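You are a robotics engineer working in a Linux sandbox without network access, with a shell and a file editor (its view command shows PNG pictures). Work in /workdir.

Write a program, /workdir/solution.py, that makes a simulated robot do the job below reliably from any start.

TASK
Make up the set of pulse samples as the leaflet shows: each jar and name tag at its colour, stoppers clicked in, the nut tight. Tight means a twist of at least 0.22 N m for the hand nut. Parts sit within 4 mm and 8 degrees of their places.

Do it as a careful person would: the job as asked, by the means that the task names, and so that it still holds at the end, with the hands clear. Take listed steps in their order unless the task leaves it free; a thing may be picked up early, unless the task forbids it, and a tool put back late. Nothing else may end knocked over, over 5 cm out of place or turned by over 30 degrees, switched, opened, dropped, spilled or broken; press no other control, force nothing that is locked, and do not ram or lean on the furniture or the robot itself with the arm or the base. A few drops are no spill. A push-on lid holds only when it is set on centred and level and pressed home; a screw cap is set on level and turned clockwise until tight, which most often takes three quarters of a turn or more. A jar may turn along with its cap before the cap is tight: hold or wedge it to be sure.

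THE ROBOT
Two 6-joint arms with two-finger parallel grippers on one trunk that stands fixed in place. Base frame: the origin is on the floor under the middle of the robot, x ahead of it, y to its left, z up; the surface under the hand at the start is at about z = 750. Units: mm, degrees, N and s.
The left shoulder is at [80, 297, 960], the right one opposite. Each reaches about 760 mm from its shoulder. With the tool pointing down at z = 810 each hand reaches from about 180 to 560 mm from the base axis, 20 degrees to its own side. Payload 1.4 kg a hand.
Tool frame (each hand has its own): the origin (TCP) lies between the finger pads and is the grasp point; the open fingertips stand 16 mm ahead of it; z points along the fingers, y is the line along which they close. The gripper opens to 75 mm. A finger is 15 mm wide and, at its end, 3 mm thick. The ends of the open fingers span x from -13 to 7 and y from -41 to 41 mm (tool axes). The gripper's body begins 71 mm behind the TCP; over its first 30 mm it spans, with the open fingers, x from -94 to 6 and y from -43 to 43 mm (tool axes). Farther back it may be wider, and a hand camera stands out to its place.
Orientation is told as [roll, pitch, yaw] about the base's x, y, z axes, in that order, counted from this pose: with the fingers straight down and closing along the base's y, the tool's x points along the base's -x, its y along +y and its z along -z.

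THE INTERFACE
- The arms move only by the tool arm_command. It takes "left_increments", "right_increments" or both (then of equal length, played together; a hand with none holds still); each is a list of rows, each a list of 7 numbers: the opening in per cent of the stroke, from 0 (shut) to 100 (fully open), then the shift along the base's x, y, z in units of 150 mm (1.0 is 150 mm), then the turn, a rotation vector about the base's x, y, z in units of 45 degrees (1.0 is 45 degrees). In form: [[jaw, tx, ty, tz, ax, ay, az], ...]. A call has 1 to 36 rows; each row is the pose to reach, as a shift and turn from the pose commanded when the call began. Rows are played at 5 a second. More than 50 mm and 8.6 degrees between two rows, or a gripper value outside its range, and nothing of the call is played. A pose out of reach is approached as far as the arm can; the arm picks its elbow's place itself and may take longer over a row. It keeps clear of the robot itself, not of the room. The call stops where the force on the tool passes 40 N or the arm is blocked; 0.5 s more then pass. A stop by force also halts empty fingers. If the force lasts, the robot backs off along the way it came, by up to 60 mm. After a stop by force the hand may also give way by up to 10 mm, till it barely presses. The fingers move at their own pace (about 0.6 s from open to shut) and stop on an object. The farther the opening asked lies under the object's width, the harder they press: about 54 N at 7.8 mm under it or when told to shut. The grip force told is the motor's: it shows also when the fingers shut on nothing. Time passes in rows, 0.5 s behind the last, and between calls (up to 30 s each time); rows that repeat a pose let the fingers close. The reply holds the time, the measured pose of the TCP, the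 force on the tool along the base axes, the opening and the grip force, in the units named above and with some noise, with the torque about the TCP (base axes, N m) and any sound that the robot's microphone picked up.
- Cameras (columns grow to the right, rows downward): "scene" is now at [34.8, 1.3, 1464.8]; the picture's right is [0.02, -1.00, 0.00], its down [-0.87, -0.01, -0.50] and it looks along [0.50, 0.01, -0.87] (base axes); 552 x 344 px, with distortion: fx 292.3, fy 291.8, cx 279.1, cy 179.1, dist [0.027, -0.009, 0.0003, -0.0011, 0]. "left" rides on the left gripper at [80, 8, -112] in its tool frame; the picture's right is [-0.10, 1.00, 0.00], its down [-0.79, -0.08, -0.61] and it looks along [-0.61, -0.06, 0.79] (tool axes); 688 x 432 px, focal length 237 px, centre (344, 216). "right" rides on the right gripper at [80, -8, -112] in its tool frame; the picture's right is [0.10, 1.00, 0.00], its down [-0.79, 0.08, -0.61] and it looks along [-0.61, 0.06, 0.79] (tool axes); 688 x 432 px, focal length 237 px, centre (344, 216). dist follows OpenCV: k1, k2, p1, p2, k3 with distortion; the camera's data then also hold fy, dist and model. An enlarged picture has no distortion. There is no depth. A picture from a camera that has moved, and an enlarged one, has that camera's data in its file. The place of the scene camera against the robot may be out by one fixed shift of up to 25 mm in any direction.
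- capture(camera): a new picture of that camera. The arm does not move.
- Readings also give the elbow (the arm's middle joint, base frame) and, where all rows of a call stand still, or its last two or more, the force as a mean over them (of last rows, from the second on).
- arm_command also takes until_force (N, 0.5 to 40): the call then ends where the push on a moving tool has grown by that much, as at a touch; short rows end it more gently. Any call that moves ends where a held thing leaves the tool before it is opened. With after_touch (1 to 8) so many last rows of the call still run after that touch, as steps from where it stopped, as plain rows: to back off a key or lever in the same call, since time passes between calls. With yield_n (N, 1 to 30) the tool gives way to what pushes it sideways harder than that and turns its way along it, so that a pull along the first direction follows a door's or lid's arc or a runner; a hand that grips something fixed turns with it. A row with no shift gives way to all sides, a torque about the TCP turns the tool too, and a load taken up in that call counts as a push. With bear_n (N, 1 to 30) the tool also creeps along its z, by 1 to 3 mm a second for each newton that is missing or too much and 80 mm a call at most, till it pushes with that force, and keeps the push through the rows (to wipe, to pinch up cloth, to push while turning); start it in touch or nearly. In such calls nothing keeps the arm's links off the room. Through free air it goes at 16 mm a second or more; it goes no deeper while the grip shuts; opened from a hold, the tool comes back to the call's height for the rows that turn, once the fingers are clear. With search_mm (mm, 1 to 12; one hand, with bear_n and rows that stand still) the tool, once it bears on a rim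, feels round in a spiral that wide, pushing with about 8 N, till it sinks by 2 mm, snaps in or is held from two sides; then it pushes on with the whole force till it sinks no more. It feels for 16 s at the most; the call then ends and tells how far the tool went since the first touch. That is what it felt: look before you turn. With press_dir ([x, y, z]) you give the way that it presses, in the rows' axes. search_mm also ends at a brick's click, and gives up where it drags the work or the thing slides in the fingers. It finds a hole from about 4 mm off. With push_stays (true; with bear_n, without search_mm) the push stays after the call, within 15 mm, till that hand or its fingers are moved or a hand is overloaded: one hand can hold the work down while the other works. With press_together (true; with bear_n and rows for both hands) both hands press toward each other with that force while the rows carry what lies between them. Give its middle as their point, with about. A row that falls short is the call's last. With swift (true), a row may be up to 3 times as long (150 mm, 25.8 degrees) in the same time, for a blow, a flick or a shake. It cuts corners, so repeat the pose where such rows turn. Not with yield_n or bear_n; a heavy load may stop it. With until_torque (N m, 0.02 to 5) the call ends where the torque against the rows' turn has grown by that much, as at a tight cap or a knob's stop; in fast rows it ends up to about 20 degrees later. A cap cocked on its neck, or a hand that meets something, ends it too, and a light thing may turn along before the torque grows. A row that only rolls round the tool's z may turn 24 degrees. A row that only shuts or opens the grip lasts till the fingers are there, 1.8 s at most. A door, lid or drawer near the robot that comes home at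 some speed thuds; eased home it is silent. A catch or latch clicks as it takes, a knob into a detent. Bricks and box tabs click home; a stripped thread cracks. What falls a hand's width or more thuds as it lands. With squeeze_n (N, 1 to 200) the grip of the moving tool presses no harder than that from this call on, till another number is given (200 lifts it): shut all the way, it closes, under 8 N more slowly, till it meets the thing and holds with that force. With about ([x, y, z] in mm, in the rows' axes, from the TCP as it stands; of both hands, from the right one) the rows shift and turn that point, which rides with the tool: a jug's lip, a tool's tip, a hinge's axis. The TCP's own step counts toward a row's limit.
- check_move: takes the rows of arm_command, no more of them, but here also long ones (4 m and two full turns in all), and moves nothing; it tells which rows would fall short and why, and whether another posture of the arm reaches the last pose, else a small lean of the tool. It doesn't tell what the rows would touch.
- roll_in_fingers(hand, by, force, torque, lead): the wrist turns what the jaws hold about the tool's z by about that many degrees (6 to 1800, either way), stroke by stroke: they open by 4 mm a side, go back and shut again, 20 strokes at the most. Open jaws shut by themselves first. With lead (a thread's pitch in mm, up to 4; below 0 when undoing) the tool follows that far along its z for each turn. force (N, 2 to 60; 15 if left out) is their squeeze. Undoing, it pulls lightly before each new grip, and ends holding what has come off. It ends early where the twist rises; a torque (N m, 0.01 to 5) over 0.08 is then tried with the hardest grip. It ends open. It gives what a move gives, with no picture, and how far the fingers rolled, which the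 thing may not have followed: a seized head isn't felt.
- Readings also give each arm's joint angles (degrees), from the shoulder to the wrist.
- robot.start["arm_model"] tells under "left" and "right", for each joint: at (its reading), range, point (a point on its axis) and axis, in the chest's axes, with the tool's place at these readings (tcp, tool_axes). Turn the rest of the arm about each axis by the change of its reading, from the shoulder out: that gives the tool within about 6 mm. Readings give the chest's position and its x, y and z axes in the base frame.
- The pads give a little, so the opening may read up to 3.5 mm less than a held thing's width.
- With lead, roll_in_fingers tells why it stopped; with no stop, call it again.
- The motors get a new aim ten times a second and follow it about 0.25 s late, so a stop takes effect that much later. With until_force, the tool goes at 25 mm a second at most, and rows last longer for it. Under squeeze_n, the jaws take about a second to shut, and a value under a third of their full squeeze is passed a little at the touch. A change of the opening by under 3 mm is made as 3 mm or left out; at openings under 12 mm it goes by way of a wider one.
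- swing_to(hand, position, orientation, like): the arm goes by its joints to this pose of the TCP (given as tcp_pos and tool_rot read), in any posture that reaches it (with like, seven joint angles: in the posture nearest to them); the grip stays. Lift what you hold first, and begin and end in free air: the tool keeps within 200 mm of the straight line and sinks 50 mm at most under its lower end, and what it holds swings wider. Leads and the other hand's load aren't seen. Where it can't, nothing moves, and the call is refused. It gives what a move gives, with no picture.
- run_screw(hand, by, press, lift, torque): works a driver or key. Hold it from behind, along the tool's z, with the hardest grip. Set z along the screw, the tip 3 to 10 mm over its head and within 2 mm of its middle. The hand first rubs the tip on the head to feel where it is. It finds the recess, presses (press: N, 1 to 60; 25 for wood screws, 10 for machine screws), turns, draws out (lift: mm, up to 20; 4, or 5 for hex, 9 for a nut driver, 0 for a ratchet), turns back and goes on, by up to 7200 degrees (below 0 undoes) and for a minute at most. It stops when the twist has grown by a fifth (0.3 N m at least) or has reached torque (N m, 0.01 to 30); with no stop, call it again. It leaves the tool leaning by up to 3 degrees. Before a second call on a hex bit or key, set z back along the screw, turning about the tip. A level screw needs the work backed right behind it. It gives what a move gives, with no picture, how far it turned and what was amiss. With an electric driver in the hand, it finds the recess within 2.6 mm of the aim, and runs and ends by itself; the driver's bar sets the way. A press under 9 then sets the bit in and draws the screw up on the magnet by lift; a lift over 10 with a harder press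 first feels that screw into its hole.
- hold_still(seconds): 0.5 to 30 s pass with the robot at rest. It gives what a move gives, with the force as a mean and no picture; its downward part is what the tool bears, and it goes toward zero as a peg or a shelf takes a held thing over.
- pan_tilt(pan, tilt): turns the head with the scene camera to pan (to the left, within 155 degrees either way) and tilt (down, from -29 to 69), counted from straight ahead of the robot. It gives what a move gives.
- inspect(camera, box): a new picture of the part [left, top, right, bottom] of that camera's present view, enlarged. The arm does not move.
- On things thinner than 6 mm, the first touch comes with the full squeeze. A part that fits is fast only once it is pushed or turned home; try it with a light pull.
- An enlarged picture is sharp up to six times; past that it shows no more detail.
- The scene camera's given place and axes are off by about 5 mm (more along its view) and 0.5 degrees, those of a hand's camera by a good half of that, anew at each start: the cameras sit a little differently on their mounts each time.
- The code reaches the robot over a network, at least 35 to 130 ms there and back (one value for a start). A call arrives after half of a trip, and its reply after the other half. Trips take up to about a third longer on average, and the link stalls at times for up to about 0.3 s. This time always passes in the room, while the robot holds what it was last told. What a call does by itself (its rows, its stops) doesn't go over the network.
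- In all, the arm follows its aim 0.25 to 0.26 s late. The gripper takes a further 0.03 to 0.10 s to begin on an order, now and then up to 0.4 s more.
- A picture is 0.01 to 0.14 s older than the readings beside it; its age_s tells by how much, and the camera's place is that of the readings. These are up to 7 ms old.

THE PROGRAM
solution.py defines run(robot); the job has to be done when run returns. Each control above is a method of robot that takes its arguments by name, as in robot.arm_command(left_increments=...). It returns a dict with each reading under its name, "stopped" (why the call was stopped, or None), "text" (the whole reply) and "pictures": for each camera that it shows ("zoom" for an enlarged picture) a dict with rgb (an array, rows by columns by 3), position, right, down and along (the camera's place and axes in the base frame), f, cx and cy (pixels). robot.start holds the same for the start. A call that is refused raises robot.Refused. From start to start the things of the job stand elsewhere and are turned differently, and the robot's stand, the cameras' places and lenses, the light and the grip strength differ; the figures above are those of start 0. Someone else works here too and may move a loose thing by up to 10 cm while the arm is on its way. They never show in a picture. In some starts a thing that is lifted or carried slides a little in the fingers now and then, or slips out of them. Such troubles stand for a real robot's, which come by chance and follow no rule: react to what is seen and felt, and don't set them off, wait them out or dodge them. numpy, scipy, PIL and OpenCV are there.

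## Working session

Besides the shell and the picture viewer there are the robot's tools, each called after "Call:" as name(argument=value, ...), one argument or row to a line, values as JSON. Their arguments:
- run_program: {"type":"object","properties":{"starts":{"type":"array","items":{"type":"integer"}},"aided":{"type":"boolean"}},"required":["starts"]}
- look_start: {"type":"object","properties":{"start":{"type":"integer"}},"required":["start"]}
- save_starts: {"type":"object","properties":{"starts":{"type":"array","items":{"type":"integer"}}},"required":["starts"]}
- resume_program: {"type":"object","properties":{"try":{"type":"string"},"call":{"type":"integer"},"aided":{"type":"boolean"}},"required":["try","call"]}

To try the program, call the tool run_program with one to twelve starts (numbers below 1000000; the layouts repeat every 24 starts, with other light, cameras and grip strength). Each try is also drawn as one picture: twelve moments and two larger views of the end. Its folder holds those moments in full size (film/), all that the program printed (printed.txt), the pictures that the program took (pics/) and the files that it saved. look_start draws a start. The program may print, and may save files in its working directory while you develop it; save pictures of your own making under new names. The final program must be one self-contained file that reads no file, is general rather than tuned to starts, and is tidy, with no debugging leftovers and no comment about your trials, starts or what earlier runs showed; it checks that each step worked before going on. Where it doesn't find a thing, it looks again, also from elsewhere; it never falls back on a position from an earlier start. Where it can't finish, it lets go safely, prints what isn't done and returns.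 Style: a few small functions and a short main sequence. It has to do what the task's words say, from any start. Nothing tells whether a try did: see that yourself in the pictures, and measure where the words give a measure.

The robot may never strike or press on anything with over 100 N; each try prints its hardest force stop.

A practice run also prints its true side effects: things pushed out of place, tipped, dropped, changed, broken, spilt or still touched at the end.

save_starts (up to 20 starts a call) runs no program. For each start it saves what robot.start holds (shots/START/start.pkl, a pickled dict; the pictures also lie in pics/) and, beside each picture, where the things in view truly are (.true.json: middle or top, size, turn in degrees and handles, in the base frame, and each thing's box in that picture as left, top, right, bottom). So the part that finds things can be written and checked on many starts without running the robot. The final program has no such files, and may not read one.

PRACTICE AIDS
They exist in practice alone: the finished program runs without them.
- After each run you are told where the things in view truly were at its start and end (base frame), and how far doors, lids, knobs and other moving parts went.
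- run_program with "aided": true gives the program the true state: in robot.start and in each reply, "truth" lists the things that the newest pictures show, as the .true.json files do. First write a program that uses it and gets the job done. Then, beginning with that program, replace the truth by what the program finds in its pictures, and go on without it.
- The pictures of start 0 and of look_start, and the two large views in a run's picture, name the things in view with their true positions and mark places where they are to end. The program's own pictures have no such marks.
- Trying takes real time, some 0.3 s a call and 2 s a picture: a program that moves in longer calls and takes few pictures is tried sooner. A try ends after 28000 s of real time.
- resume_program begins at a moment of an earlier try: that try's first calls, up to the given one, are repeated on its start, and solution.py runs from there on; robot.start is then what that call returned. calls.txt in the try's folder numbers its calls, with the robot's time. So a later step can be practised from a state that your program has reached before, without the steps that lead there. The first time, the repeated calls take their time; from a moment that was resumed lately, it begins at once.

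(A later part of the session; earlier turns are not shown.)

Call:
run_program(
  starts=[316,317,318,319,320,321,322,323,324,325,326,327],
)

```text
start 316: the program ran to its end; ended at 1434 s after 610 calls; force stops 0; side effects: none; picture: runs/059_start316/film.png
truly, at the start (base frame, mm): black sample jar middle [434.0, 487.0, 781.0], turned -80.0 degrees; black name tag middle [550.0, 173.0, 772.0], turned -93.0 degrees; red sample jar middle [354.0, 362.0, 781.0], turned 156.0 degrees; red name tag middle [539.0, -94.0, 772.0], turned -95.0 degrees; green sample jar middle [505.0, 442.0, 781.0], turned -111.0 degrees; green name tag middle [554.0, 238.0, 772.0], turned -93.0 degrees; yellow sample jar middle [604.0, 549.0, 781.0], turned 88.0 degrees; yellow name tag middle [558.0, 304.0, 772.0], turned -93.0 degrees; white sample jar middle [327.0, 476.0, 781.0], turned 150.0 degrees; white name tag middle [552.0, 37.0, 772.0], turned -95.0 degrees; orange sample jar middle [374.0, 625.0, 781.0], turned -28.0 degrees; orange name tag middle [546.0, -29.0, 772.0], turned -95.0 degrees; keeper bar middle [623.0, 123.0, 769.0], turned -91.0 degrees; small stopper middle [386.0, -229.0, 765.0], turned -88.0 degrees; small stopper middle [416.0, -361.0, 765.0], turned 112.0 degrees; small stopper middle [514.0, -231.0, 765.0], turned 157.0 degrees
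truly, at the end (base frame, mm): black sample jar middle [461.0, 313.0, 789.0], turned -60.0 degrees; black name tag middle [414.0, 311.0, 776.0], turned -90.0 degrees; red sample jar middle [460.0, 245.0, 789.0], turned 137.0 degrees; red name tag middle [414.0, 246.0, 776.0], turned -91.0 degrees; green sample jar middle [458.0, 179.0, 789.0], turned 155.0 degrees; green name tag middle [414.0, 180.0, 776.0], turned -91.0 degrees; yellow sample jar middle [458.0, 79.0, 789.0], turned -6.0 degrees; yellow name tag middle [413.0, 80.0, 776.0], turned -90.0 degrees; white sample jar middle [459.0, 12.0, 789.0], turned 82.0 degrees; white name tag middle [413.0, 13.0, 776.0], turned -90.0 degrees; orange sample jar middle [459.0, -53.0, 789.0], turned -130.0 degrees; orange name tag middle [413.0, -53.0, 776.0], turned -90.0 degrees; keeper bar middle [458.0, 129.0, 829.0], turned -90.0 degrees; small stopper middle [459.0, -53.0, 826.0], turned -69.0 degrees; small stopper middle [459.0, 12.0, 826.0], turned 160.0 degrees; small stopper middle [458.0, 179.0, 826.0], turned -140.0 degrees
The set is made up; the wrist read 0.52 N m against the nut.

start 317: the program ran to its end; ended at 1491 s after 621 calls; force stops 0; side effects: none; picture: runs/059_start317/film.png
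truly, at the start (base frame, mm): black sample jar middle [495.0, 351.0, 781.0], turned -167.0 degrees; black name tag middle [545.0, 19.0, 772.0], turned -87.0 degrees; red sample jar middle [217.0, 179.0, 781.0], turned -129.0 degrees; red name tag middle [559.0, -224.0, 772.0], turned -87.0 degrees; green sample jar middle [494.0, 274.0, 781.0], turned -174.0 degrees; green name tag middle [542.0, 84.0, 772.0], turned -87.0 degrees; yellow sample jar middle [460.0, 473.0, 781.0], turned 62.0 degrees; yellow name tag middle [538.0, 150.0, 772.0], turned -87.0 degrees; white sample jar middle [417.0, 300.0, 781.0], turned -133.0 degrees; white name tag middle [552.0, -92.0, 772.0], turned -87.0 degrees; orange sample jar middle [279.0, 380.0, 781.0], turned -7.0 degrees; orange name tag middle [555.0, -158.0, 772.0], turned -87.0 degrees; keeper bar middle [626.0, -27.0, 769.0], turned -87.0 degrees; small stopper middle [593.0, -309.0, 765.0], turned -139.0 degrees; small stopper middle [429.0, -372.0, 765.0], turned 109.0 degrees; small stopper middle [366.0, -315.0, 765.0], turned 72.0 degrees
truly, at the end (base frame, mm): black sample jar middle [461.0, 162.0, 789.0], turned 179.0 degrees; black name tag middle [415.0, 161.0, 776.0], turned -91.0 degrees; red sample jar middle [461.0, 94.0, 789.0], turned -134.0 degrees; red name tag middle [415.0, 95.0, 776.0], turned -90.0 degrees; green sample jar middle [460.0, 28.0, 789.0], turned 110.0 degrees; green name tag middle [415.0, 30.0, 776.0], turned -90.0 degrees; yellow sample jar middle [460.0, -71.0, 789.0], turned -21.0 degrees; yellow name tag middle [415.0, -70.0, 776.0], turned -90.0 degrees; white sample jar middle [459.0, -137.0, 789.0], turned 176.0 degrees; white name tag middle [414.0, -137.0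, 776.0], turned -91.0 degrees; orange sample jar middle [460.0, -203.0, 789.0], turned -131.0 degrees; orange name tag middle [414.0, -203.0, 776.0], turned -90.0 degrees; keeper bar middle [459.0, -20.0, 829.0], turned -90.0 degrees; small stopper middle [460.0, 28.0, 826.0], turned -100.0 degrees; small stopper middle [459.0, -137.0, 826.0], turned 143.0 degrees; small stopper middle [460.0, -203.0, 826.0], turned 88.0 degrees
The set is made up; the wrist read 0.51 N m against the nut.

start 318: the program ran to its end; ended at 1526 s after 626 calls; force stops 0; side effects: none; picture: runs/059_start318/film.png
truly, at the start (base frame, mm): black sample jar middle [533.0, 375.0, 781.0], turned -5.0 degrees; black name tag middle [547.0, 91.0, 772.0], turned -93.0 degrees; red sample jar middle [301.0, 219.0, 781.0], turned -96.0 degrees; red name tag middle [556.0, -177.0, 772.0], turned -91.0 degrees; green sample jar middle [463.0, 323.0, 781.0], turned -76.0 degrees; green name tag middle [551.0, 157.0, 772.0], turned -93.0 degrees; yellow sample jar middle [648.0, 483.0, 781.0], turned 111.0 degrees; yellow name tag middle [555.0, 223.0, 772.0], turned -93.0 degrees; white sample jar middle [385.0, 318.0, 781.0], turned -30.0 degrees; white name tag middle [559.0, -45.0, 772.0], turned -91.0 degrees; orange sample jar middle [391.0, 494.0, 781.0], turned 162.0 degrees; orange name tag middle [557.0, -111.0, 772.0], turned -91.0 degrees; keeper bar middle [645.0, -9.0, 769.0], turned -93.0 degrees; small stopper middle [312.0, -299.0, 765.0], turned -76.0 degrees; small stopper middle [445.0, -523.0, 765.0], turned -112.0 degrees; small stopper middle [554.0, -282.0, 765.0], turned -125.0 degrees
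truly, at the end (base frame, mm): black sample jar middle [460.0, 213.0, 789.0], turned -27.0 degrees; black name tag middle [414.0, 212.0, 776.0], turned -91.0 degrees; red sample jar middle [461.0, 146.0, 789.0], turned -84.0 degrees; red name tag middle [414.0, 146.0, 776.0], turned -90.0 degrees; green sample jar middle [459.0, 79.0, 789.0], turned -156.0 degrees; green name tag middle [414.0, 80.0, 776.0], turned -89.0 degrees; yellow sample jar middle [459.0, -19.0, 789.0], turned 10.0 degrees; yellow name tag middle [414.0, -20.0, 776.0], turned -90.0 degrees; white sample jar middle [460.0, -87.0, 789.0], turned -91.0 degrees; white name tag middle [414.0, -86.0, 776.0], turned -90.0 degrees; orange sample jar middle [460.0, -153.0, 789.0], turned 64.0 degrees; orange name tag middle [413.0, -152.0, 776.0], turned -90.0 degrees; keeper bar middle [459.0, 31.0, 829.0], turned -90.0 degrees; small stopper middle [460.0, -153.0, 826.0], turned -101.0 degrees; small stopper middle [460.0, -87.0, 826.0], turned -54.0 degrees; small stopper middle [459.0, -19.0, 826.0], turned -92.0 degrees
Setback: the white jar is not where it was
The set is made up; the wrist read 0.52 N m against the nut.

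start 319: the program ran to its end; ended at 1454 s after 613 calls; force stops 0; side effects: none; picture: runs/059_start319/film.png
truly, at the start (base frame, mm): black sample jar middle [576.0, 281.0, 781.0], turned -179.0 degrees; black name tag middle [531.0, -34.0, 772.0], turned -89.0 degrees; red sample jar middle [326.0, 172.0, 781.0], turned -77.0 degrees; red name tag middle [532.0, -254.0, 772.0], turned -91.0 degrees; green sample jar middle [428.0, 198.0, 781.0], turned -179.0 degrees; green name tag middle [530.0, 32.0, 772.0], turned -89.0 degrees; yellow sample jar middle [552.0, 384.0, 781.0], turned -85.0 degrees; yellow name tag middle [530.0, 98.0, 772.0], turned -89.0 degrees; white sample jar middle [406.0, 274.0, 781.0], turned -111.0 degrees; white name tag middle [535.0, -122.0, 772.0], turned -91.0 degrees; orange sample jar middle [312.0, 305.0, 781.0], turned -8.0 degrees; orange name tag middle [533.0, -188.0, 772.0], turned -91.0 degrees; keeper bar middle [606.0, -8.0, 769.0], turned -91.0 degrees; small stopper middle [319.0, -288.0, 765.0], turned 161.0 degrees; small stopper middle [300.0, -470.0, 765.0], turned -43.0 degrees; small stopper middle [354.0, -399.0, 765.0], turned -143.0 degrees
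truly, at the end (base frame, mm): black sample jar middle [461.0, 112.0, 789.0], turned 114.0 degrees; black name tag middle [414.0, 113.0, 776.0], turned -90.0 degrees; red sample jar middle [461.0, 46.0, 789.0], turned -84.0 degrees; red name tag middle [414.0, 46.0, 776.0], turned -90.0 degrees; green sample jar middle [461.0, -19.0, 789.0], turned 128.0 degrees; green name tag middle [414.0, -19.0, 776.0], turned -90.0 degrees; yellow sample jar middle [460.0, -118.0, 789.0], turned -114.0 degrees; yellow name tag middle [414.0, -119.0, 776.0], turned -90.0 degrees; white sample jar middle [460.0, -185.0, 789.0], turned -149.0 degrees; white name tag middle [414.0, -186.0, 776.0], turned -90.0 degrees; orange sample jar middle [459.0, -251.0, 789.0], turned -97.0 degrees; orange name tag middle [414.0, -251.0, 776.0], turned -90.0 degrees; keeper bar middle [459.0, -69.0, 829.0], turned -90.0 degrees; small stopper middle [459.0, -251.0, 826.0], turned 166.0 degrees; small stopper middle [460.0, -185.0, 826.0], turned 22.0 degrees; small stopper middle [460.0, -118.0, 826.0], turned -101.0 degrees
The set is made up; the wrist read 0.54 N m against the nut.

start 320: the program ran to its end; ended at 1501 s after 607 calls; force stops 0; side effects: none; picture: runs/059_start320/film.png
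truly, at the start (base frame, mm): black sample jar middle [469.0, 442.0, 781.0], turned -71.0 degrees; black name tag middle [543.0, 133.0, 772.0], turned -90.0 degrees; red sample jar middle [329.0, 247.0, 781.0], turned -93.0 degrees; red name tag middle [547.0, -144.0, 772.0], turned -90.0 degrees; green name tag middle [544.0, 199.0, 772.0], turned -90.0 degrees; yellow sample jar middle [564.0, 531.0, 781.0], turned -58.0 degrees; yellow name tag middle [544.0, 265.0, 772.0], turned -90.0 degrees; white sample jar middle [261.0, 397.0, 781.0], turned 42.0 degrees; white name tag middle [547.0, -12.0, 772.0], turned -90.0 degrees; orange sample jar middle [397.0, 592.0, 781.0], turned 42.0 degrees; orange name tag middle [547.0, -78.0, 772.0], turned -90.0 degrees; keeper bar middle [625.0, -26.0, 769.0], turned -91.0 degrees; small stopper middle [387.0, -270.0, 765.0], turned 1.0 degrees; small stopper middle [404.0, -373.0, 765.0], turned 168.0 degrees; small stopper middle [509.0, -275.0, 765.0], turned -23.0 degrees; small stopper middle [595.0, -441.0, 765.0], turned 172.0 degrees
truly, at the end (base frame, mm): black sample jar middle [461.0, 262.0, 789.0], turned -156.0 degrees; black name tag middle [413.0, 262.0, 776.0], turned -90.0 degrees; red sample jar middle [460.0, 197.0, 789.0], turned -96.0 degrees; red name tag middle [413.0, 197.0, 776.0], turned -90.0 degrees; green sample jar middle [459.0, 130.0, 789.0], turned 113.0 degrees; green name tag middle [413.0, 131.0, 776.0], turned -90.0 degrees; yellow sample jar middle [460.0, 30.0, 789.0], turned -149.0 degrees; yellow name tag middle [413.0, 31.0, 776.0], turned -90.0 degrees; white sample jar middle [458.0, -36.0, 789.0], turned -86.0 degrees; white name tag middle [413.0, -36.0, 776.0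], turned -90.0 degrees; orange sample jar middle [458.0, -103.0, 789.0], turned -62.0 degrees; orange name tag middle [413.0, -102.0, 776.0], turned -90.0 degrees; keeper bar middle [459.0, 81.0, 829.0], turned -90.0 degrees; small stopper middle [458.0, -103.0, 826.0], turned 23.0 degrees; small stopper middle [458.0, -36.0, 826.0], turned -145.0 degrees; small stopper middle [460.0, 30.0, 826.0], turned 14.0 degrees
The set is made up; the wrist read 0.61 N m against the nut.

start 321: the program ran to its end; ended at 1590 s after 668 calls; force stops 0; side effects: none; picture: runs/059_start321/film.png
truly, at the start (base frame, mm): black sample jar middle [468.0, 325.0, 781.0], turned -173.0 degrees; black name tag middle [540.0, 40.0, 772.0], turned -95.0 degrees; red sample jar middle [349.0, 130.0, 781.0], turned 159.0 degrees; red name tag middle [545.0, -195.0, 772.0], turned -90.0 degrees; green sample jar middle [481.0, 257.0, 781.0], turned -178.0 degrees; green name tag middle [546.0, 106.0, 772.0], turned -95.0 degrees; yellow sample jar middle [573.0, 498.0, 781.0], turned 44.0 degrees; yellow name tag middle [551.0, 171.0, 772.0], turned -95.0 degrees; white sample jar middle [324.0, 365.0, 781.0], turned -18.0 degrees; white name tag middle [545.0, -63.0, 772.0], turned -90.0 degrees; orange sample jar middle [418.0, 508.0, 781.0], turned 158.0 degrees; orange name tag middle [545.0, -129.0, 772.0], turned -90.0 degrees; keeper bar middle [625.0, -57.0, 769.0], turned -86.0 degrees; small stopper middle [355.0, -345.0, 765.0], turned 21.0 degrees; small stopper middle [276.0, -439.0, 765.0], turned 180.0 degrees; small stopper middle [448.0, -326.0, 765.0], turned 7.0 degrees
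truly, at the end (base frame, mm): black sample jar middle [460.0, 162.0, 789.0], turned -179.0 degrees; black name tag middle [415.0, 161.0, 776.0], turned -90.0 degrees; red sample jar middle [460.0, 96.0, 789.0], turned 163.0 degrees; red name tag middle [414.0, 96.0, 776.0], turned -90.0 degrees; green sample jar middle [459.0, 30.0, 789.0], turned 108.0 degrees; green name tag middle [415.0, 30.0, 776.0], turned -90.0 degrees; yellow sample jar middle [459.0, -71.0, 789.0], turned -37.0 degrees; yellow name tag middle [414.0, -70.0, 776.0], turned -90.0 degrees; white sample jar middle [459.0, -137.0, 789.0], turned -109.0 degrees; white name tag middle [414.0, -137.0, 776.0], turned -91.0 degrees; orange sample jar middle [458.0, -202.0, 789.0], turned -66.0 degrees; orange name tag middle [414.0, -202.0, 776.0], turned -90.0 degrees; keeper bar middle [460.0, -19.0, 829.0], turned -90.0 degrees; small stopper middle [459.0, -137.0, 826.0], turned 55.0 degrees; small stopper middle [458.0, -202.0, 826.0], turned -104.0 degrees; small stopper middle [459.0, -71.0, 826.0], turned 41.0 degrees
Setback: a move of the right arm fell short: stopped in row 6 (right hand): the held thing left the tool; the commanded pose is now the measured one
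The set is made up; the wrist read 0.54 N m against the nut.

start 322: the program ran to its end; ended at 1615 s after 666 calls; force stops 0; side effects: none; picture: runs/059_start322/film.png
truly, at the start (base frame, mm): black sample jar middle [531.0, 437.0, 781.0], turned 122.0 degrees; black name tag middle [534.0, 104.0, 772.0], turned -98.0 degrees; red sample jar middle [318.0, 285.0, 781.0], turned -32.0 degrees; red name tag middle [556.0, -160.0, 772.0], turned -83.0 degrees; green sample jar middle [448.0, 320.0, 781.0], turned -32.0 degrees; green name tag middle [544.0, 169.0, 772.0], turned -98.0 degrees; yellow sample jar middle [583.0, 560.0, 781.0], turned 68.0 degrees; yellow name tag middle [553.0, 234.0, 772.0], turned -98.0 degrees; white sample jar middle [339.0, 371.0, 781.0], turned 121.0 degrees; white name tag middle [541.0, -29.0, 772.0], turned -83.0 degrees; orange sample jar middle [453.0, 534.0, 781.0], turned -26.0 degrees; orange name tag middle [549.0, -95.0, 772.0], turned -83.0 degrees; keeper bar middle [629.0, 49.0, 769.0], turned -91.0 degrees; small stopper middle [318.0, -374.0, 765.0], turned -158.0 degrees; small stopper middle [425.0, -547.0, 765.0], turned 27.0 degrees; small stopper middle [485.0, -338.0, 765.0], turned 165.0 degrees
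truly, at the end (base frame, mm): black sample jar middle [461.0, 212.0, 789.0], turned 178.0 degrees; black name tag middle [413.0, 212.0, 776.0], turned -90.0 degrees; red sample jar middle [459.0, 146.0, 789.0], turned -50.0 degrees; red name tag middle [413.0, 146.0, 776.0], turned -90.0 degrees; green sample jar middle [459.0, 80.0, 789.0], turned -107.0 degrees; green name tag middle [414.0, 81.0, 776.0], turned -90.0 degrees; yellow sample jar middle [458.0, -20.0, 789.0], turned -26.0 degrees; yellow name tag middle [413.0, -20.0, 776.0], turned -90.0 degrees; white sample jar middle [459.0, -87.0, 789.0], turned 59.0 degrees; white name tag middle [413.0, -86.0, 776.0], turned -91.0 degrees; orange sample jar middle [458.0, -151.0, 789.0], turned -94.0 degrees; orange name tag middle [413.0, -152.0, 776.0], turned -90.0 degrees; keeper bar middle [460.0, 31.0, 829.0], turned -90.0 degrees; small stopper middle [458.0, -151.0, 826.0], turned -92.0 degrees; small stopper middle [459.0, 80.0, 826.0], turned 105.0 degrees; small stopper middle [458.0, -20.0, 826.0], turned -155.0 degrees
Setback: a move of the left arm fell short: stopped in row 4 (left hand): the held thing left the tool; the commanded pose is now the measured one
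The set is made up; the wrist read 0.54 N m against the nut.

start 323: the program ran to its end; ended at 1403 s after 606 calls; force stops 0; side effects: none; picture: runs/059_start323/film.png
truly, at the start (base frame, mm): black sample jar middle [543.0, 516.0, 781.0], turned 143.0 degrees; black name tag middle [537.0, 159.0, 772.0], turned -90.0 degrees; red sample jar middle [322.0, 300.0, 781.0], turned 121.0 degrees; red name tag middle [547.0, -79.0, 772.0], turned -94.0 degrees; green sample jar middle [521.0, 425.0, 781.0], turned -160.0 degrees; green name tag middle [537.0, 225.0, 772.0], turned -90.0 degrees; yellow sample jar middle [493.0, 614.0, 781.0], turned 111.0 degrees; yellow name tag middle [538.0, 291.0, 772.0], turned -90.0 degrees; white sample jar middle [400.0, 462.0, 781.0], turned 30.0 degrees; white name tag middle [557.0, 53.0, 772.0], turned -94.0 degrees; orange sample jar middle [332.0, 595.0, 781.0], turned 78.0 degrees; orange name tag middle [552.0, -13.0, 772.0], turned -94.0 degrees; keeper bar middle [650.0, 64.0, 769.0], turned -87.0 degrees; small stopper middle [267.0, -212.0, 765.0], turned 16.0 degrees; small stopper middle [366.0, -283.0, 765.0], turned -33.0 degrees; small stopper middle [450.0, -247.0, 765.0], turned -73.0 degrees
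truly, at the end (base frame, mm): black sample jar middle [459.0, 312.0, 789.0], turned 166.0 degrees; black name tag middle [414.0, 312.0, 776.0], turned -90.0 degrees; red sample jar middle [460.0, 245.0, 789.0], turned 113.0 degrees; red name tag middle [414.0, 246.0, 776.0], turned -90.0 degrees; green sample jar middle [459.0, 178.0, 789.0], turned 108.0 degrees; green name tag middle [414.0, 180.0, 776.0], turned -90.0 degrees; yellow sample jar middle [459.0, 78.0, 789.0], turned 18.0 degrees; yellow name tag middle [414.0, 80.0, 776.0], turned -90.0 degrees; white sample jar middle [460.0, 12.0, 789.0], turned -32.0 degrees; white name tag middle [413.0, 13.0, 776.0], turned -90.0 degrees; orange sample jar middle [458.0, -53.0, 789.0], turned -12.0 degrees; orange name tag middle [413.0, -53.0, 776.0], turned -90.0 degrees; keeper bar middle [459.0, 129.0, 829.0], turned -90.0 degrees; small stopper middle [458.0, -53.0, 826.0], turned -21.0 degrees; small stopper middle [460.0, 12.0, 826.0], turned 2.0 degrees; small stopper middle [459.0, 178.0, 826.0], turned 5.0 degrees
The set is made up; the wrist read 0.51 N m against the nut.

start 324: the program ran to its end; ended at 1514 s after 638 calls; force stops 0; side effects: none; picture: runs/059_start324/film.png
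truly, at the start (base frame, mm): black sample jar middle [575.0, 236.0, 781.0], turned 173.0 degrees; black name tag middle [550.0, -16.0, 772.0], turned -88.0 degrees; red sample jar middle [411.0, 202.0, 781.0], turned 174.0 degrees; red name tag middle [549.0, -243.0, 772.0], turned -92.0 degrees; green sample jar middle [485.0, 250.0, 781.0], turned 167.0 degrees; green name tag middle [548.0, 50.0, 772.0], turned -88.0 degrees; yellow sample jar middle [443.0, 326.0, 781.0], turned -84.0 degrees; yellow name tag middle [546.0, 116.0, 772.0], turned -88.0 degrees; white sample jar middle [311.0, 187.0, 781.0], turned 116.0 degrees; white name tag middle [555.0, -111.0, 772.0], turned -92.0 degrees; orange sample jar middle [267.0, 376.0, 781.0], turned 31.0 degrees; orange name tag middle [552.0, -177.0, 772.0], turned -92.0 degrees; keeper bar middle [620.0, -74.0, 769.0], turned -89.0 degrees; small stopper middle [211.0, -382.0, 765.0], turned 69.0 degrees; small stopper middle [302.0, -479.0, 765.0], turned -46.0 degrees; small stopper middle [342.0, -354.0, 765.0], turned -29.0 degrees
truly, at the end (base frame, mm): black sample jar middle [460.0, 111.0, 789.0], turned 125.0 degrees; black name tag middle [414.0, 112.0, 776.0], turned -89.0 degrees; red sample jar middle [461.0, 45.0, 789.0], turned 157.0 degrees; red name tag middle [415.0, 46.0, 776.0], turned -90.0 degrees; green sample jar middle [461.0, -21.0, 789.0], turned 106.0 degrees; green name tag middle [415.0, -20.0, 776.0], turned -90.0 degrees; yellow sample jar middle [461.0, -119.0, 789.0], turned -106.0 degrees; yellow name tag middle [414.0, -120.0, 776.0], turned -90.0 degrees; white sample jar middle [459.0, -186.0, 789.0], turned 54.0 degrees; white name tag middle [414.0, -186.0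, 776.0], turned -90.0 degrees; orange sample jar middle [459.0, -253.0, 789.0], turned -119.0 degrees; orange name tag middle [414.0, -252.0, 776.0], turned -90.0 degrees; keeper bar middle [461.0, -69.0, 829.0], turned -90.0 degrees; small stopper middle [459.0, -253.0, 826.0], turned 45.0 degrees; small stopper middle [461.0, -119.0, 826.0], turned 31.0 degrees; small stopper middle [459.0, -186.0, 826.0], turned -2.0 degrees
Setback: the hand nut is not in the hand
The set is made up; the wrist read 0.54 N m against the nut.

start 325: the program ran to its end; ended at 1428 s after 617 calls; force stops 0; side effects: none; picture: runs/059_start325/film.png
truly, at the start (base frame, mm): black sample jar middle [527.0, 325.0, 781.0], turned 172.0 degrees; black name tag middle [538.0, 0.0, 772.0], turned -89.0 degrees; red sample jar middle [312.0, 218.0, 781.0], turned -158.0 degrees; red name tag middle [543.0, -300.0, 772.0], turned -85.0 degrees; green sample jar middle [504.0, 221.0, 781.0], turned 154.0 degrees; green name tag middle [537.0, 66.0, 772.0], turned -89.0 degrees; yellow sample jar middle [455.0, 452.0, 781.0], turned -176.0 degrees; yellow name tag middle [535.0, 132.0, 772.0], turned -89.0 degrees; white sample jar middle [397.0, 217.0, 781.0], turned -174.0 degrees; white name tag middle [531.0, -169.0, 772.0], turned -85.0 degrees; orange sample jar middle [349.0, 350.0, 781.0], turned -18.0 degrees; orange name tag middle [537.0, -234.0, 772.0], turned -85.0 degrees; keeper bar middle [610.0, -182.0, 769.0], turned -88.0 degrees; small stopper middle [283.0, -362.0, 765.0], turned 177.0 degrees; small stopper middle [303.0, -464.0, 765.0], turned 176.0 degrees; small stopper middle [397.0, -428.0, 765.0], turned 170.0 degrees
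truly, at the end (base frame, mm): black sample jar middle [462.0, 113.0, 789.0], turned 159.0 degrees; black name tag middle [415.0, 113.0, 776.0], turned -91.0 degrees; red sample jar middle [461.0, 46.0, 789.0], turned -171.0 degrees; red name tag middle [415.0, 47.0, 776.0], turned -90.0 degrees; green sample jar middle [461.0, -20.0, 789.0], turned 91.0 degrees; green name tag middle [416.0, -19.0, 776.0], turned -90.0 degrees; yellow sample jar middle [461.0, -119.0, 789.0], turned 129.0 degrees; yellow name tag middle [416.0, -119.0, 776.0], turned -90.0 degrees; white sample jar middle [462.0, -186.0, 789.0], turned 98.0 degrees; white name tag middle [415.0, -185.0, 776.0], turned -90.0 degrees; orange sample jar middle [460.0, -252.0, 789.0], turned -124.0 degrees; orange name tag middle [415.0, -251.0, 776.0], turned -90.0 degrees; keeper bar middle [460.0, -70.0, 829.0], turned -90.0 degrees; small stopper middle [460.0, -252.0, 826.0], turned -116.0 degrees; small stopper middle [462.0, -186.0, 826.0], turned -119.0 degrees; small stopper middle [461.0, -119.0, 826.0], turned -146.0 degrees
The set is made up; the wrist read 0.52 N m against the nut.

start 326: the program ran to its end; ended at 1553 s after 686 calls; force stops 0; side effects: none; picture: runs/059_start326/film.png
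truly, at the start (base frame, mm): black sample jar middle [523.0, 353.0, 781.0], turned 178.0 degrees; black name tag middle [553.0, 35.0, 772.0], turned -85.0 degrees; red sample jar middle [401.0, 264.0, 781.0], turned 145.0 degrees; red name tag middle [533.0, -248.0, 772.0], turned -98.0 degrees; green sample jar middle [572.0, 283.0, 781.0], turned 166.0 degrees; green name tag middle [548.0, 101.0, 772.0], turned -85.0 degrees; yellow sample jar middle [604.0, 495.0, 781.0], turned 165.0 degrees; yellow name tag middle [543.0, 166.0, 772.0], turned -85.0 degrees; white sample jar middle [281.0, 294.0, 781.0], turned 68.0 degrees; white name tag middle [552.0, -117.0, 772.0], turned -98.0 degrees; orange sample jar middle [376.0, 336.0, 781.0], turned -178.0 degrees; orange name tag middle [543.0, -183.0, 772.0], turned -98.0 degrees; keeper bar middle [619.0, 3.0, 769.0], turned -90.0 degrees; small stopper middle [330.0, -325.0, 765.0], turned 122.0 degrees; small stopper middle [304.0, -521.0, 765.0], turned -43.0 degrees; small stopper middle [441.0, -317.0, 765.0], turned -25.0 degrees
truly, at the end (base frame, mm): black sample jar middle [460.0, 162.0, 789.0], turned 171.0 degrees; black name tag middle [414.0, 163.0, 776.0], turned -90.0 degrees; red sample jar middle [460.0, 95.0, 789.0], turned 123.0 degrees; red name tag middle [414.0, 96.0, 776.0], turned -90.0 degrees; green sample jar middle [460.0, 29.0, 789.0], turned 89.0 degrees; green name tag middle [414.0, 29.0, 776.0], turned -90.0 degrees; yellow sample jar middle [459.0, -71.0, 789.0], turned 102.0 degrees; yellow name tag middle [414.0, -70.0, 776.0], turned -91.0 degrees; white sample jar middle [461.0, -137.0, 789.0], turned -16.0 degrees; white name tag middle [414.0, -136.0, 776.0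], turned -91.0 degrees; orange sample jar middle [461.0, -201.0, 789.0], turned 72.0 degrees; orange name tag middle [414.0, -202.0, 776.0], turned -90.0 degrees; keeper bar middle [461.0, -20.0, 829.0], turned -89.0 degrees; small stopper middle [461.0, -201.0, 826.0], turned 140.0 degrees; small stopper middle [461.0, -137.0, 826.0], turned 22.0 degrees; small stopper middle [459.0, -71.0, 826.0], turned 7.0 degrees
Setback: the white jar is not where it was
Setback: the black name tag is not where it was
Setback: the black name tag is not where it was
The set is made up; the wrist read 0.52 N m against the nut.

start 327: the program ran to its end; ended at 1329 s after 689 calls; force stops 0; side effects: none; picture: runs/059_start327/film.png
truly, at the start (base frame, mm): black sample jar middle [461.0, 537.0, 781.0], turned -68.0 degrees; black name tag middle [533.0, 173.0, 772.0], turned -91.0 degrees; red sample jar middle [320.0, 439.0, 781.0], turned 31.0 degrees; red name tag middle [556.0, -60.0, 772.0], turned -92.0 degrees; green sample jar middle [607.0, 413.0, 781.0], turned 155.0 degrees; green name tag middle [534.0, 239.0, 772.0], turned -91.0 degrees; yellow sample jar middle [541.0, 576.0, 781.0], turned 10.0 degrees; yellow name tag middle [535.0, 305.0, 772.0], turned -91.0 degrees; white sample jar middle [261.0, 533.0, 781.0], turned 112.0 degrees; white name tag middle [560.0, 72.0, 772.0], turned -92.0 degrees; orange sample jar middle [357.0, 661.0, 781.0], turned 157.0 degrees; orange name tag middle [558.0, 6.0, 772.0], turned -92.0 degrees; keeper bar middle [619.0, 130.0, 769.0], turned -90.0 degrees; small stopper middle [349.0, -118.0, 765.0], turned -33.0 degrees; small stopper middle [288.0, -275.0, 765.0], turned -147.0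 degrees; small stopper middle [416.0, -223.0, 765.0], turned -91.0 degrees
truly, at the end (base frame, mm): black sample jar middle [460.0, 312.0, 789.0], turned -52.0 degrees; black name tag middle [414.0, 312.0, 776.0], turned -90.0 degrees; red sample jar middle [460.0, 246.0, 789.0], turned -17.0 degrees; red name tag middle [414.0, 246.0, 776.0], turned -90.0 degrees; green sample jar middle [459.0, 180.0, 789.0], turned 67.0 degrees; green name tag middle [414.0, 180.0, 776.0], turned -90.0 degrees; yellow sample jar middle [460.0, 80.0, 789.0], turned -77.0 degrees; yellow name tag middle [414.0, 80.0, 776.0], turned -90.0 degrees; white sample jar middle [461.0, 13.0, 789.0], turned 26.0 degrees; white name tag middle [414.0, 14.0, 776.0], turned -89.0 degrees; orange sample jar middle [461.0, -53.0, 789.0], turned 65.0 degrees; orange name tag middle [414.0, -52.0, 776.0], turned -90.0 degrees; keeper bar middle [629.0, 123.0, 764.0], turned -84.0 degrees; small stopper middle [461.0, 13.0, 826.0], turned -13.0 degrees; small stopper middle [461.0, -53.0, 826.0], turned -164.0 degrees; small stopper middle [460.0, 80.0, 826.0], turned -60.0 degrees
Setback: the red jar is not where it was
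Setback: a move of the left arm fell short: stopped in row 5 (left hand): the held thing left the tool; the commanded pose is now the measured one
Setback: the keeper bar is not where it was
Setback: the keeper bar is not where it was
Setback: the fingers have not got the keeper bar (opening 9.9 mm)
Setback: not found or not in reach: keeper bar
Setback: not found or not in reach: keeper bar
Setback: not found or not in reach: keeper bar
Setback: not found or not in reach: keeper bar
Not done: keeper bar, hand nut, tightening the nut
```

```bash
cd /workdir && grep -n "left the tool" runs/059_start327/calls.txt | head -3; sed -n 1,3p runs/059_start327/calls.txt | cut -c1-200; ls runs/059_start327/pics | grep png | awk -F_ '$1>=520' | tr '\n' ' ' | cut -c1-1500; ls runs/059_start327
```

```text
1 1.8 s swing_to
2 3.5 s swing_to
3 3.5 s capture
520_zoom.png 530_zoom.png 534_zoom.png 539_zoom.png 545_zoom.png 549_zoom.png 559_zoom.png 563_zoom.png 571_zoom.png 574_left.png 581_scene.png 582_zoom.png 583_scene.png 584_zoom.png 585_zoom.png 586_zoom.png 587_zoom.png 588_zoom.png 589_zoom.png 592_zoom.png 597_scene.png 598_zoom.png 599_scene.png 600_zoom.png 601_zoom.png 602_zoom.png 603_zoom.png 604_zoom.png 605_zoom.png 608_zoom.png 613_scene.png 614_zoom.png 615_scene.png 616_zoom.png 617_zoom.png 618_zoom.png 619_zoom.png 620_zoom.png 621_zoom.png 624_zoom.png 629_zoom.png 635_scene.png 636_zoom.png 637_scene.png 638_zoom.png 639_zoom.png 640_zoom.png 641_zoom.png 642_zoom.png 643_zoom.png 645_left.png 647_left.png 649_left.png 651_left.png 654_right.png 656_right.png 658_right.png 660_right.png 662_scene.png 663_zoom.png 664_scene.png 665_zoom.png 666_zoom.png 667_zoom.png 668_zoom.png 669_zoom.png 670_zoom.png 672_left.png 674_left.png 676_left.png 678_left.png 681_right.png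 683_right.png 685_right.png 687_right.png 689_scene.png 690_zoom.png 691_scene.png 692_zoom.png 693_zoom.png 694_zoom.png 695_zoom.png 696_zoom.png 697_zoom.png 699_left.png 701_left.png 703_left.png 705_left.png 708_right.png 710_right.png 712_right.png 714_right.png 716_scene.png 717_zoom.png 718_scene.png 719_zoom.png 720_zoom.png 721_zoom.png 722_zoom.png 723_zoom.png 724_zoom.png 726_left.png 728_left.png 730_left.png 732_left.png 735_right.png 737_right.png 739_right.png 741_right.png 
calls.txt
film
film.png
pics
printed.txt
solution.py
```

View /workdir/runs/059_start327/film.png

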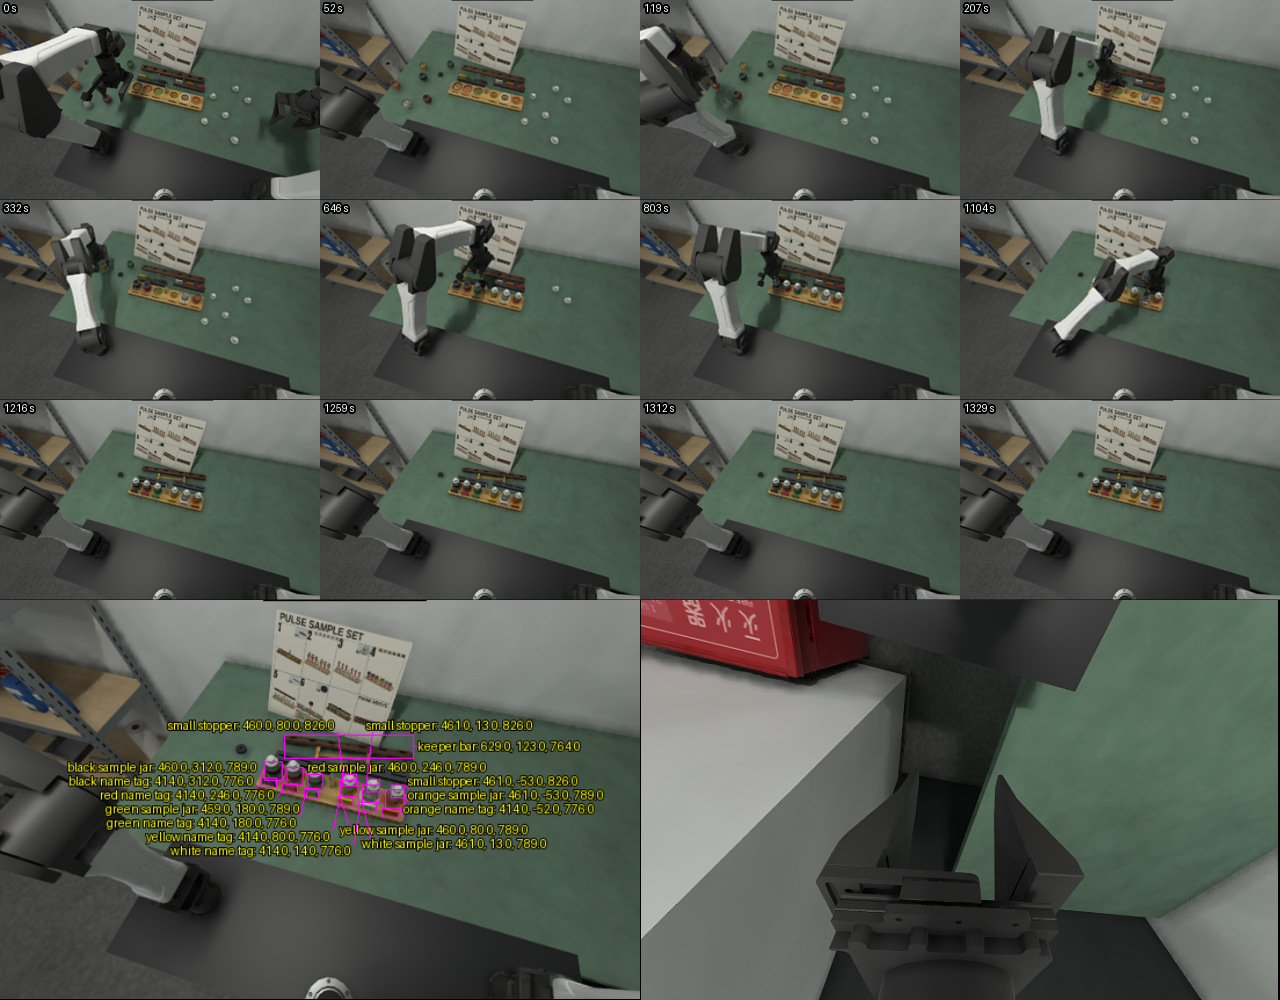

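```bash
cd /workdir && python3 - <<'E'
import cv2,glob,numpy as np
d='/workdir/runs/059_start327/pics/'
N=[563,571,574,588,592,608,624,629,642]
ims=[]
for n in N:
    im=cv2.resize(cv2.imread(glob.glob(d+f'{n}_*.png')[0]),(600,376)); im=np.clip(im*(230/np.percentile(im,99)),0,255).astype(np.uint8); cv2.putText(im,str(n),(4,16),0,.5,(0,255,255)); ims.append(im)
cv2.imwrite('/workdir/tmp/a.png',np.vstack([np.hstack(ims[i:i+3]) for i in range(0,len(ims),3)]))
E
awk '$1>=520 && $1<=600' runs/059_start327/calls.txt | tr '\n' ';' | cut -c1-1800
```

```text
520 1191.3 s arm_command;521 1191.4 s capture;522 1193.0 s arm_command;523 1193.8 s swing_to;524 1195.2 s arm_command;525 1197.0 s arm_command;526 1199.8 s arm_command;527 1201.8 s swing_to;528 1201.8 s capture;529 1202.0 s inspect;530 1202.1 s capture;531 1202.2 s inspect;532 1202.3 s inspect;533 1202.4 s inspect;534 1202.4 s inspect;535 1202.5 s inspect;536 1202.6 s inspect;537 1205.3 s swing_to;538 1208.7 s arm_command;539 1208.7 s inspect;540 1210.3 s arm_command;541 1211.9 s arm_command;542 1213.5 s arm_command;543 1215.5 s swing_to;544 1215.6 s capture;545 1215.7 s inspect;546 1215.8 s capture;547 1216.0 s inspect;548 1216.1 s inspect;549 1216.2 s inspect;550 1216.3 s inspect;551 1216.4 s inspect;552 1216.5 s inspect;553 1219.1 s swing_to;554 1222.5 s arm_command;555 1222.6 s inspect;556 1224.1 s arm_command;557 1225.7 s arm_command;558 1227.6 s arm_command;559 1229.5 s swing_to;560 1229.6 s capture;561 1229.7 s inspect;562 1229.9 s capture;563 1230.0 s inspect;564 1230.1 s inspect;565 1230.1 s inspect;566 1230.2 s inspect;567 1230.3 s inspect;568 1230.4 s inspect;569 1233.1 s swing_to;570 1236.9 s arm_command;571 1237.1 s inspect;572 1239.8 s arm_command;573 1242.0 s arm_command;574 1246.4 s arm_command;575 1248.8 s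 arm_command;576 1248.9 s inspect;577 1250.6 s arm_command;578 1252.2 s arm_command;579 1254.0 s arm_command;580 1256.8 s arm_command;581 1258.7 s swing_to;582 1258.8 s capture;583 1258.9 s inspect;584 1259.1 s capture;585 1259.2 s inspect;586 1259.2 s inspect;587 1259.3 s inspect;588 1259.4 s inspect;589 1259.5 s inspect;590 1259.6 s inspect;591 1261.4 s swing_to;592 1261.5 s capture;593 1262.7 s swing_to;594 1262.8 s capture;595 1264.0 s swing_to;596 1264.1 s capture;597 1265.5 s swing_to;598 1265.6 s capture;599 1267.5 s swing_to;600 1269.6 s swing_
```

View /workdir/tmp/a.png

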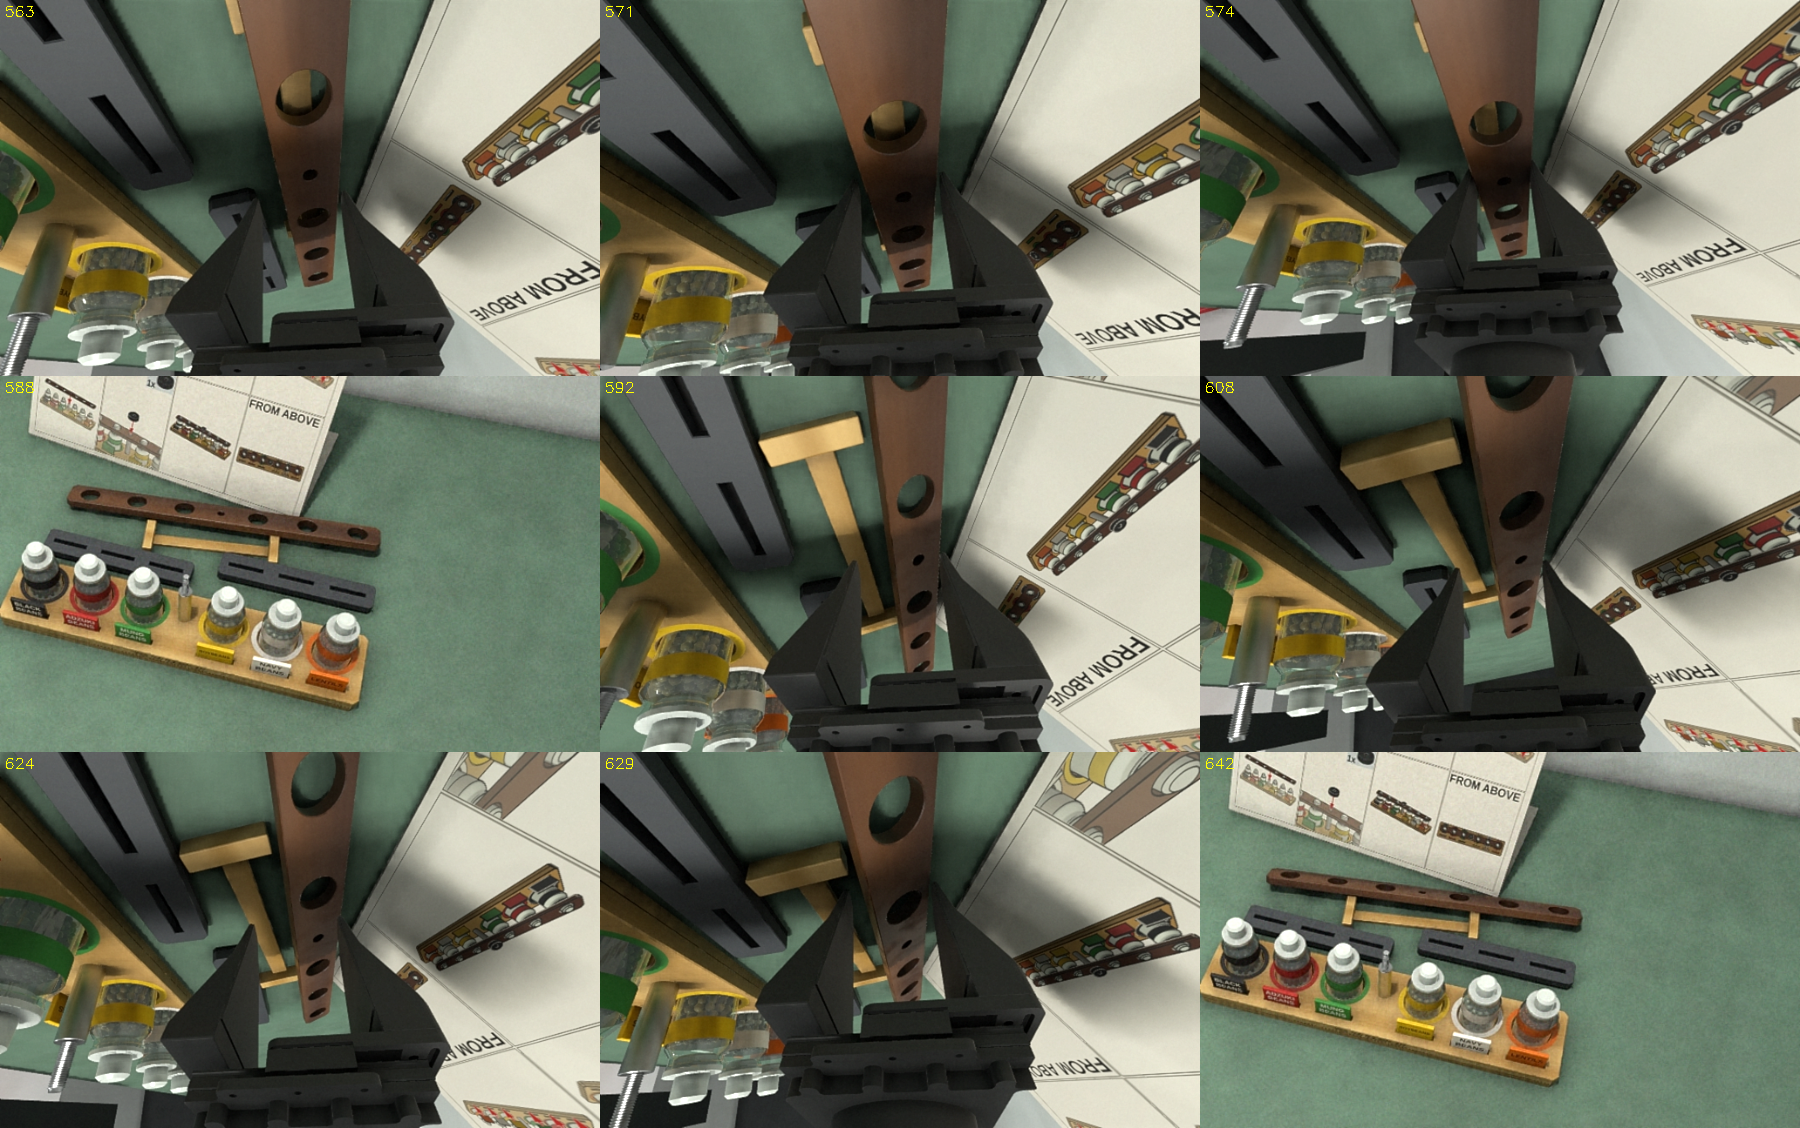

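```bash
cd /workdir && for s in 324 326; do ls runs/059_start$s/pics | grep scene.png | tr '\n' ' '; echo; done; python3 - <<'E'
import cv2,glob,numpy as np
def before(s,k,count):
    F=sorted(glob.glob(f'/workdir/runs/059_start{s}/pics/*.png'))
    sc=[i for i,f in enumerate(F) if 'scene' in f]
    firsts=[i for i in sc if i+2 in sc]
    return F[firsts[k]-count:firsts[k]]
L=before(324,-1,4)+before(326,-2,3)+before(326,-1,2)
ims=[]
for f in L:
    im=cv2.resize(cv2.imread(f),(560,352)); im=np.clip(im*(230/np.percentile(im,99)),0,255).astype(np.uint8); cv2.putText(im,f[-21:],(4,16),0,.5,(0,255,255)); ims.append(im)
cv2.imwrite('/workdir/tmp/a.png',np.vstack([np.hstack(ims[i:i+3]) for i in range(0,len(ims),3)]))
E
```

```text
000_scene.png 003_scene.png 005_scene.png 065_scene.png 067_scene.png 567_scene.png 569_scene.png 
000_scene.png 003_scene.png 005_scene.png 065_scene.png 067_scene.png 104_scene.png 106_scene.png 435_scene.png 437_scene.png 451_scene.png 453_scene.png 
```

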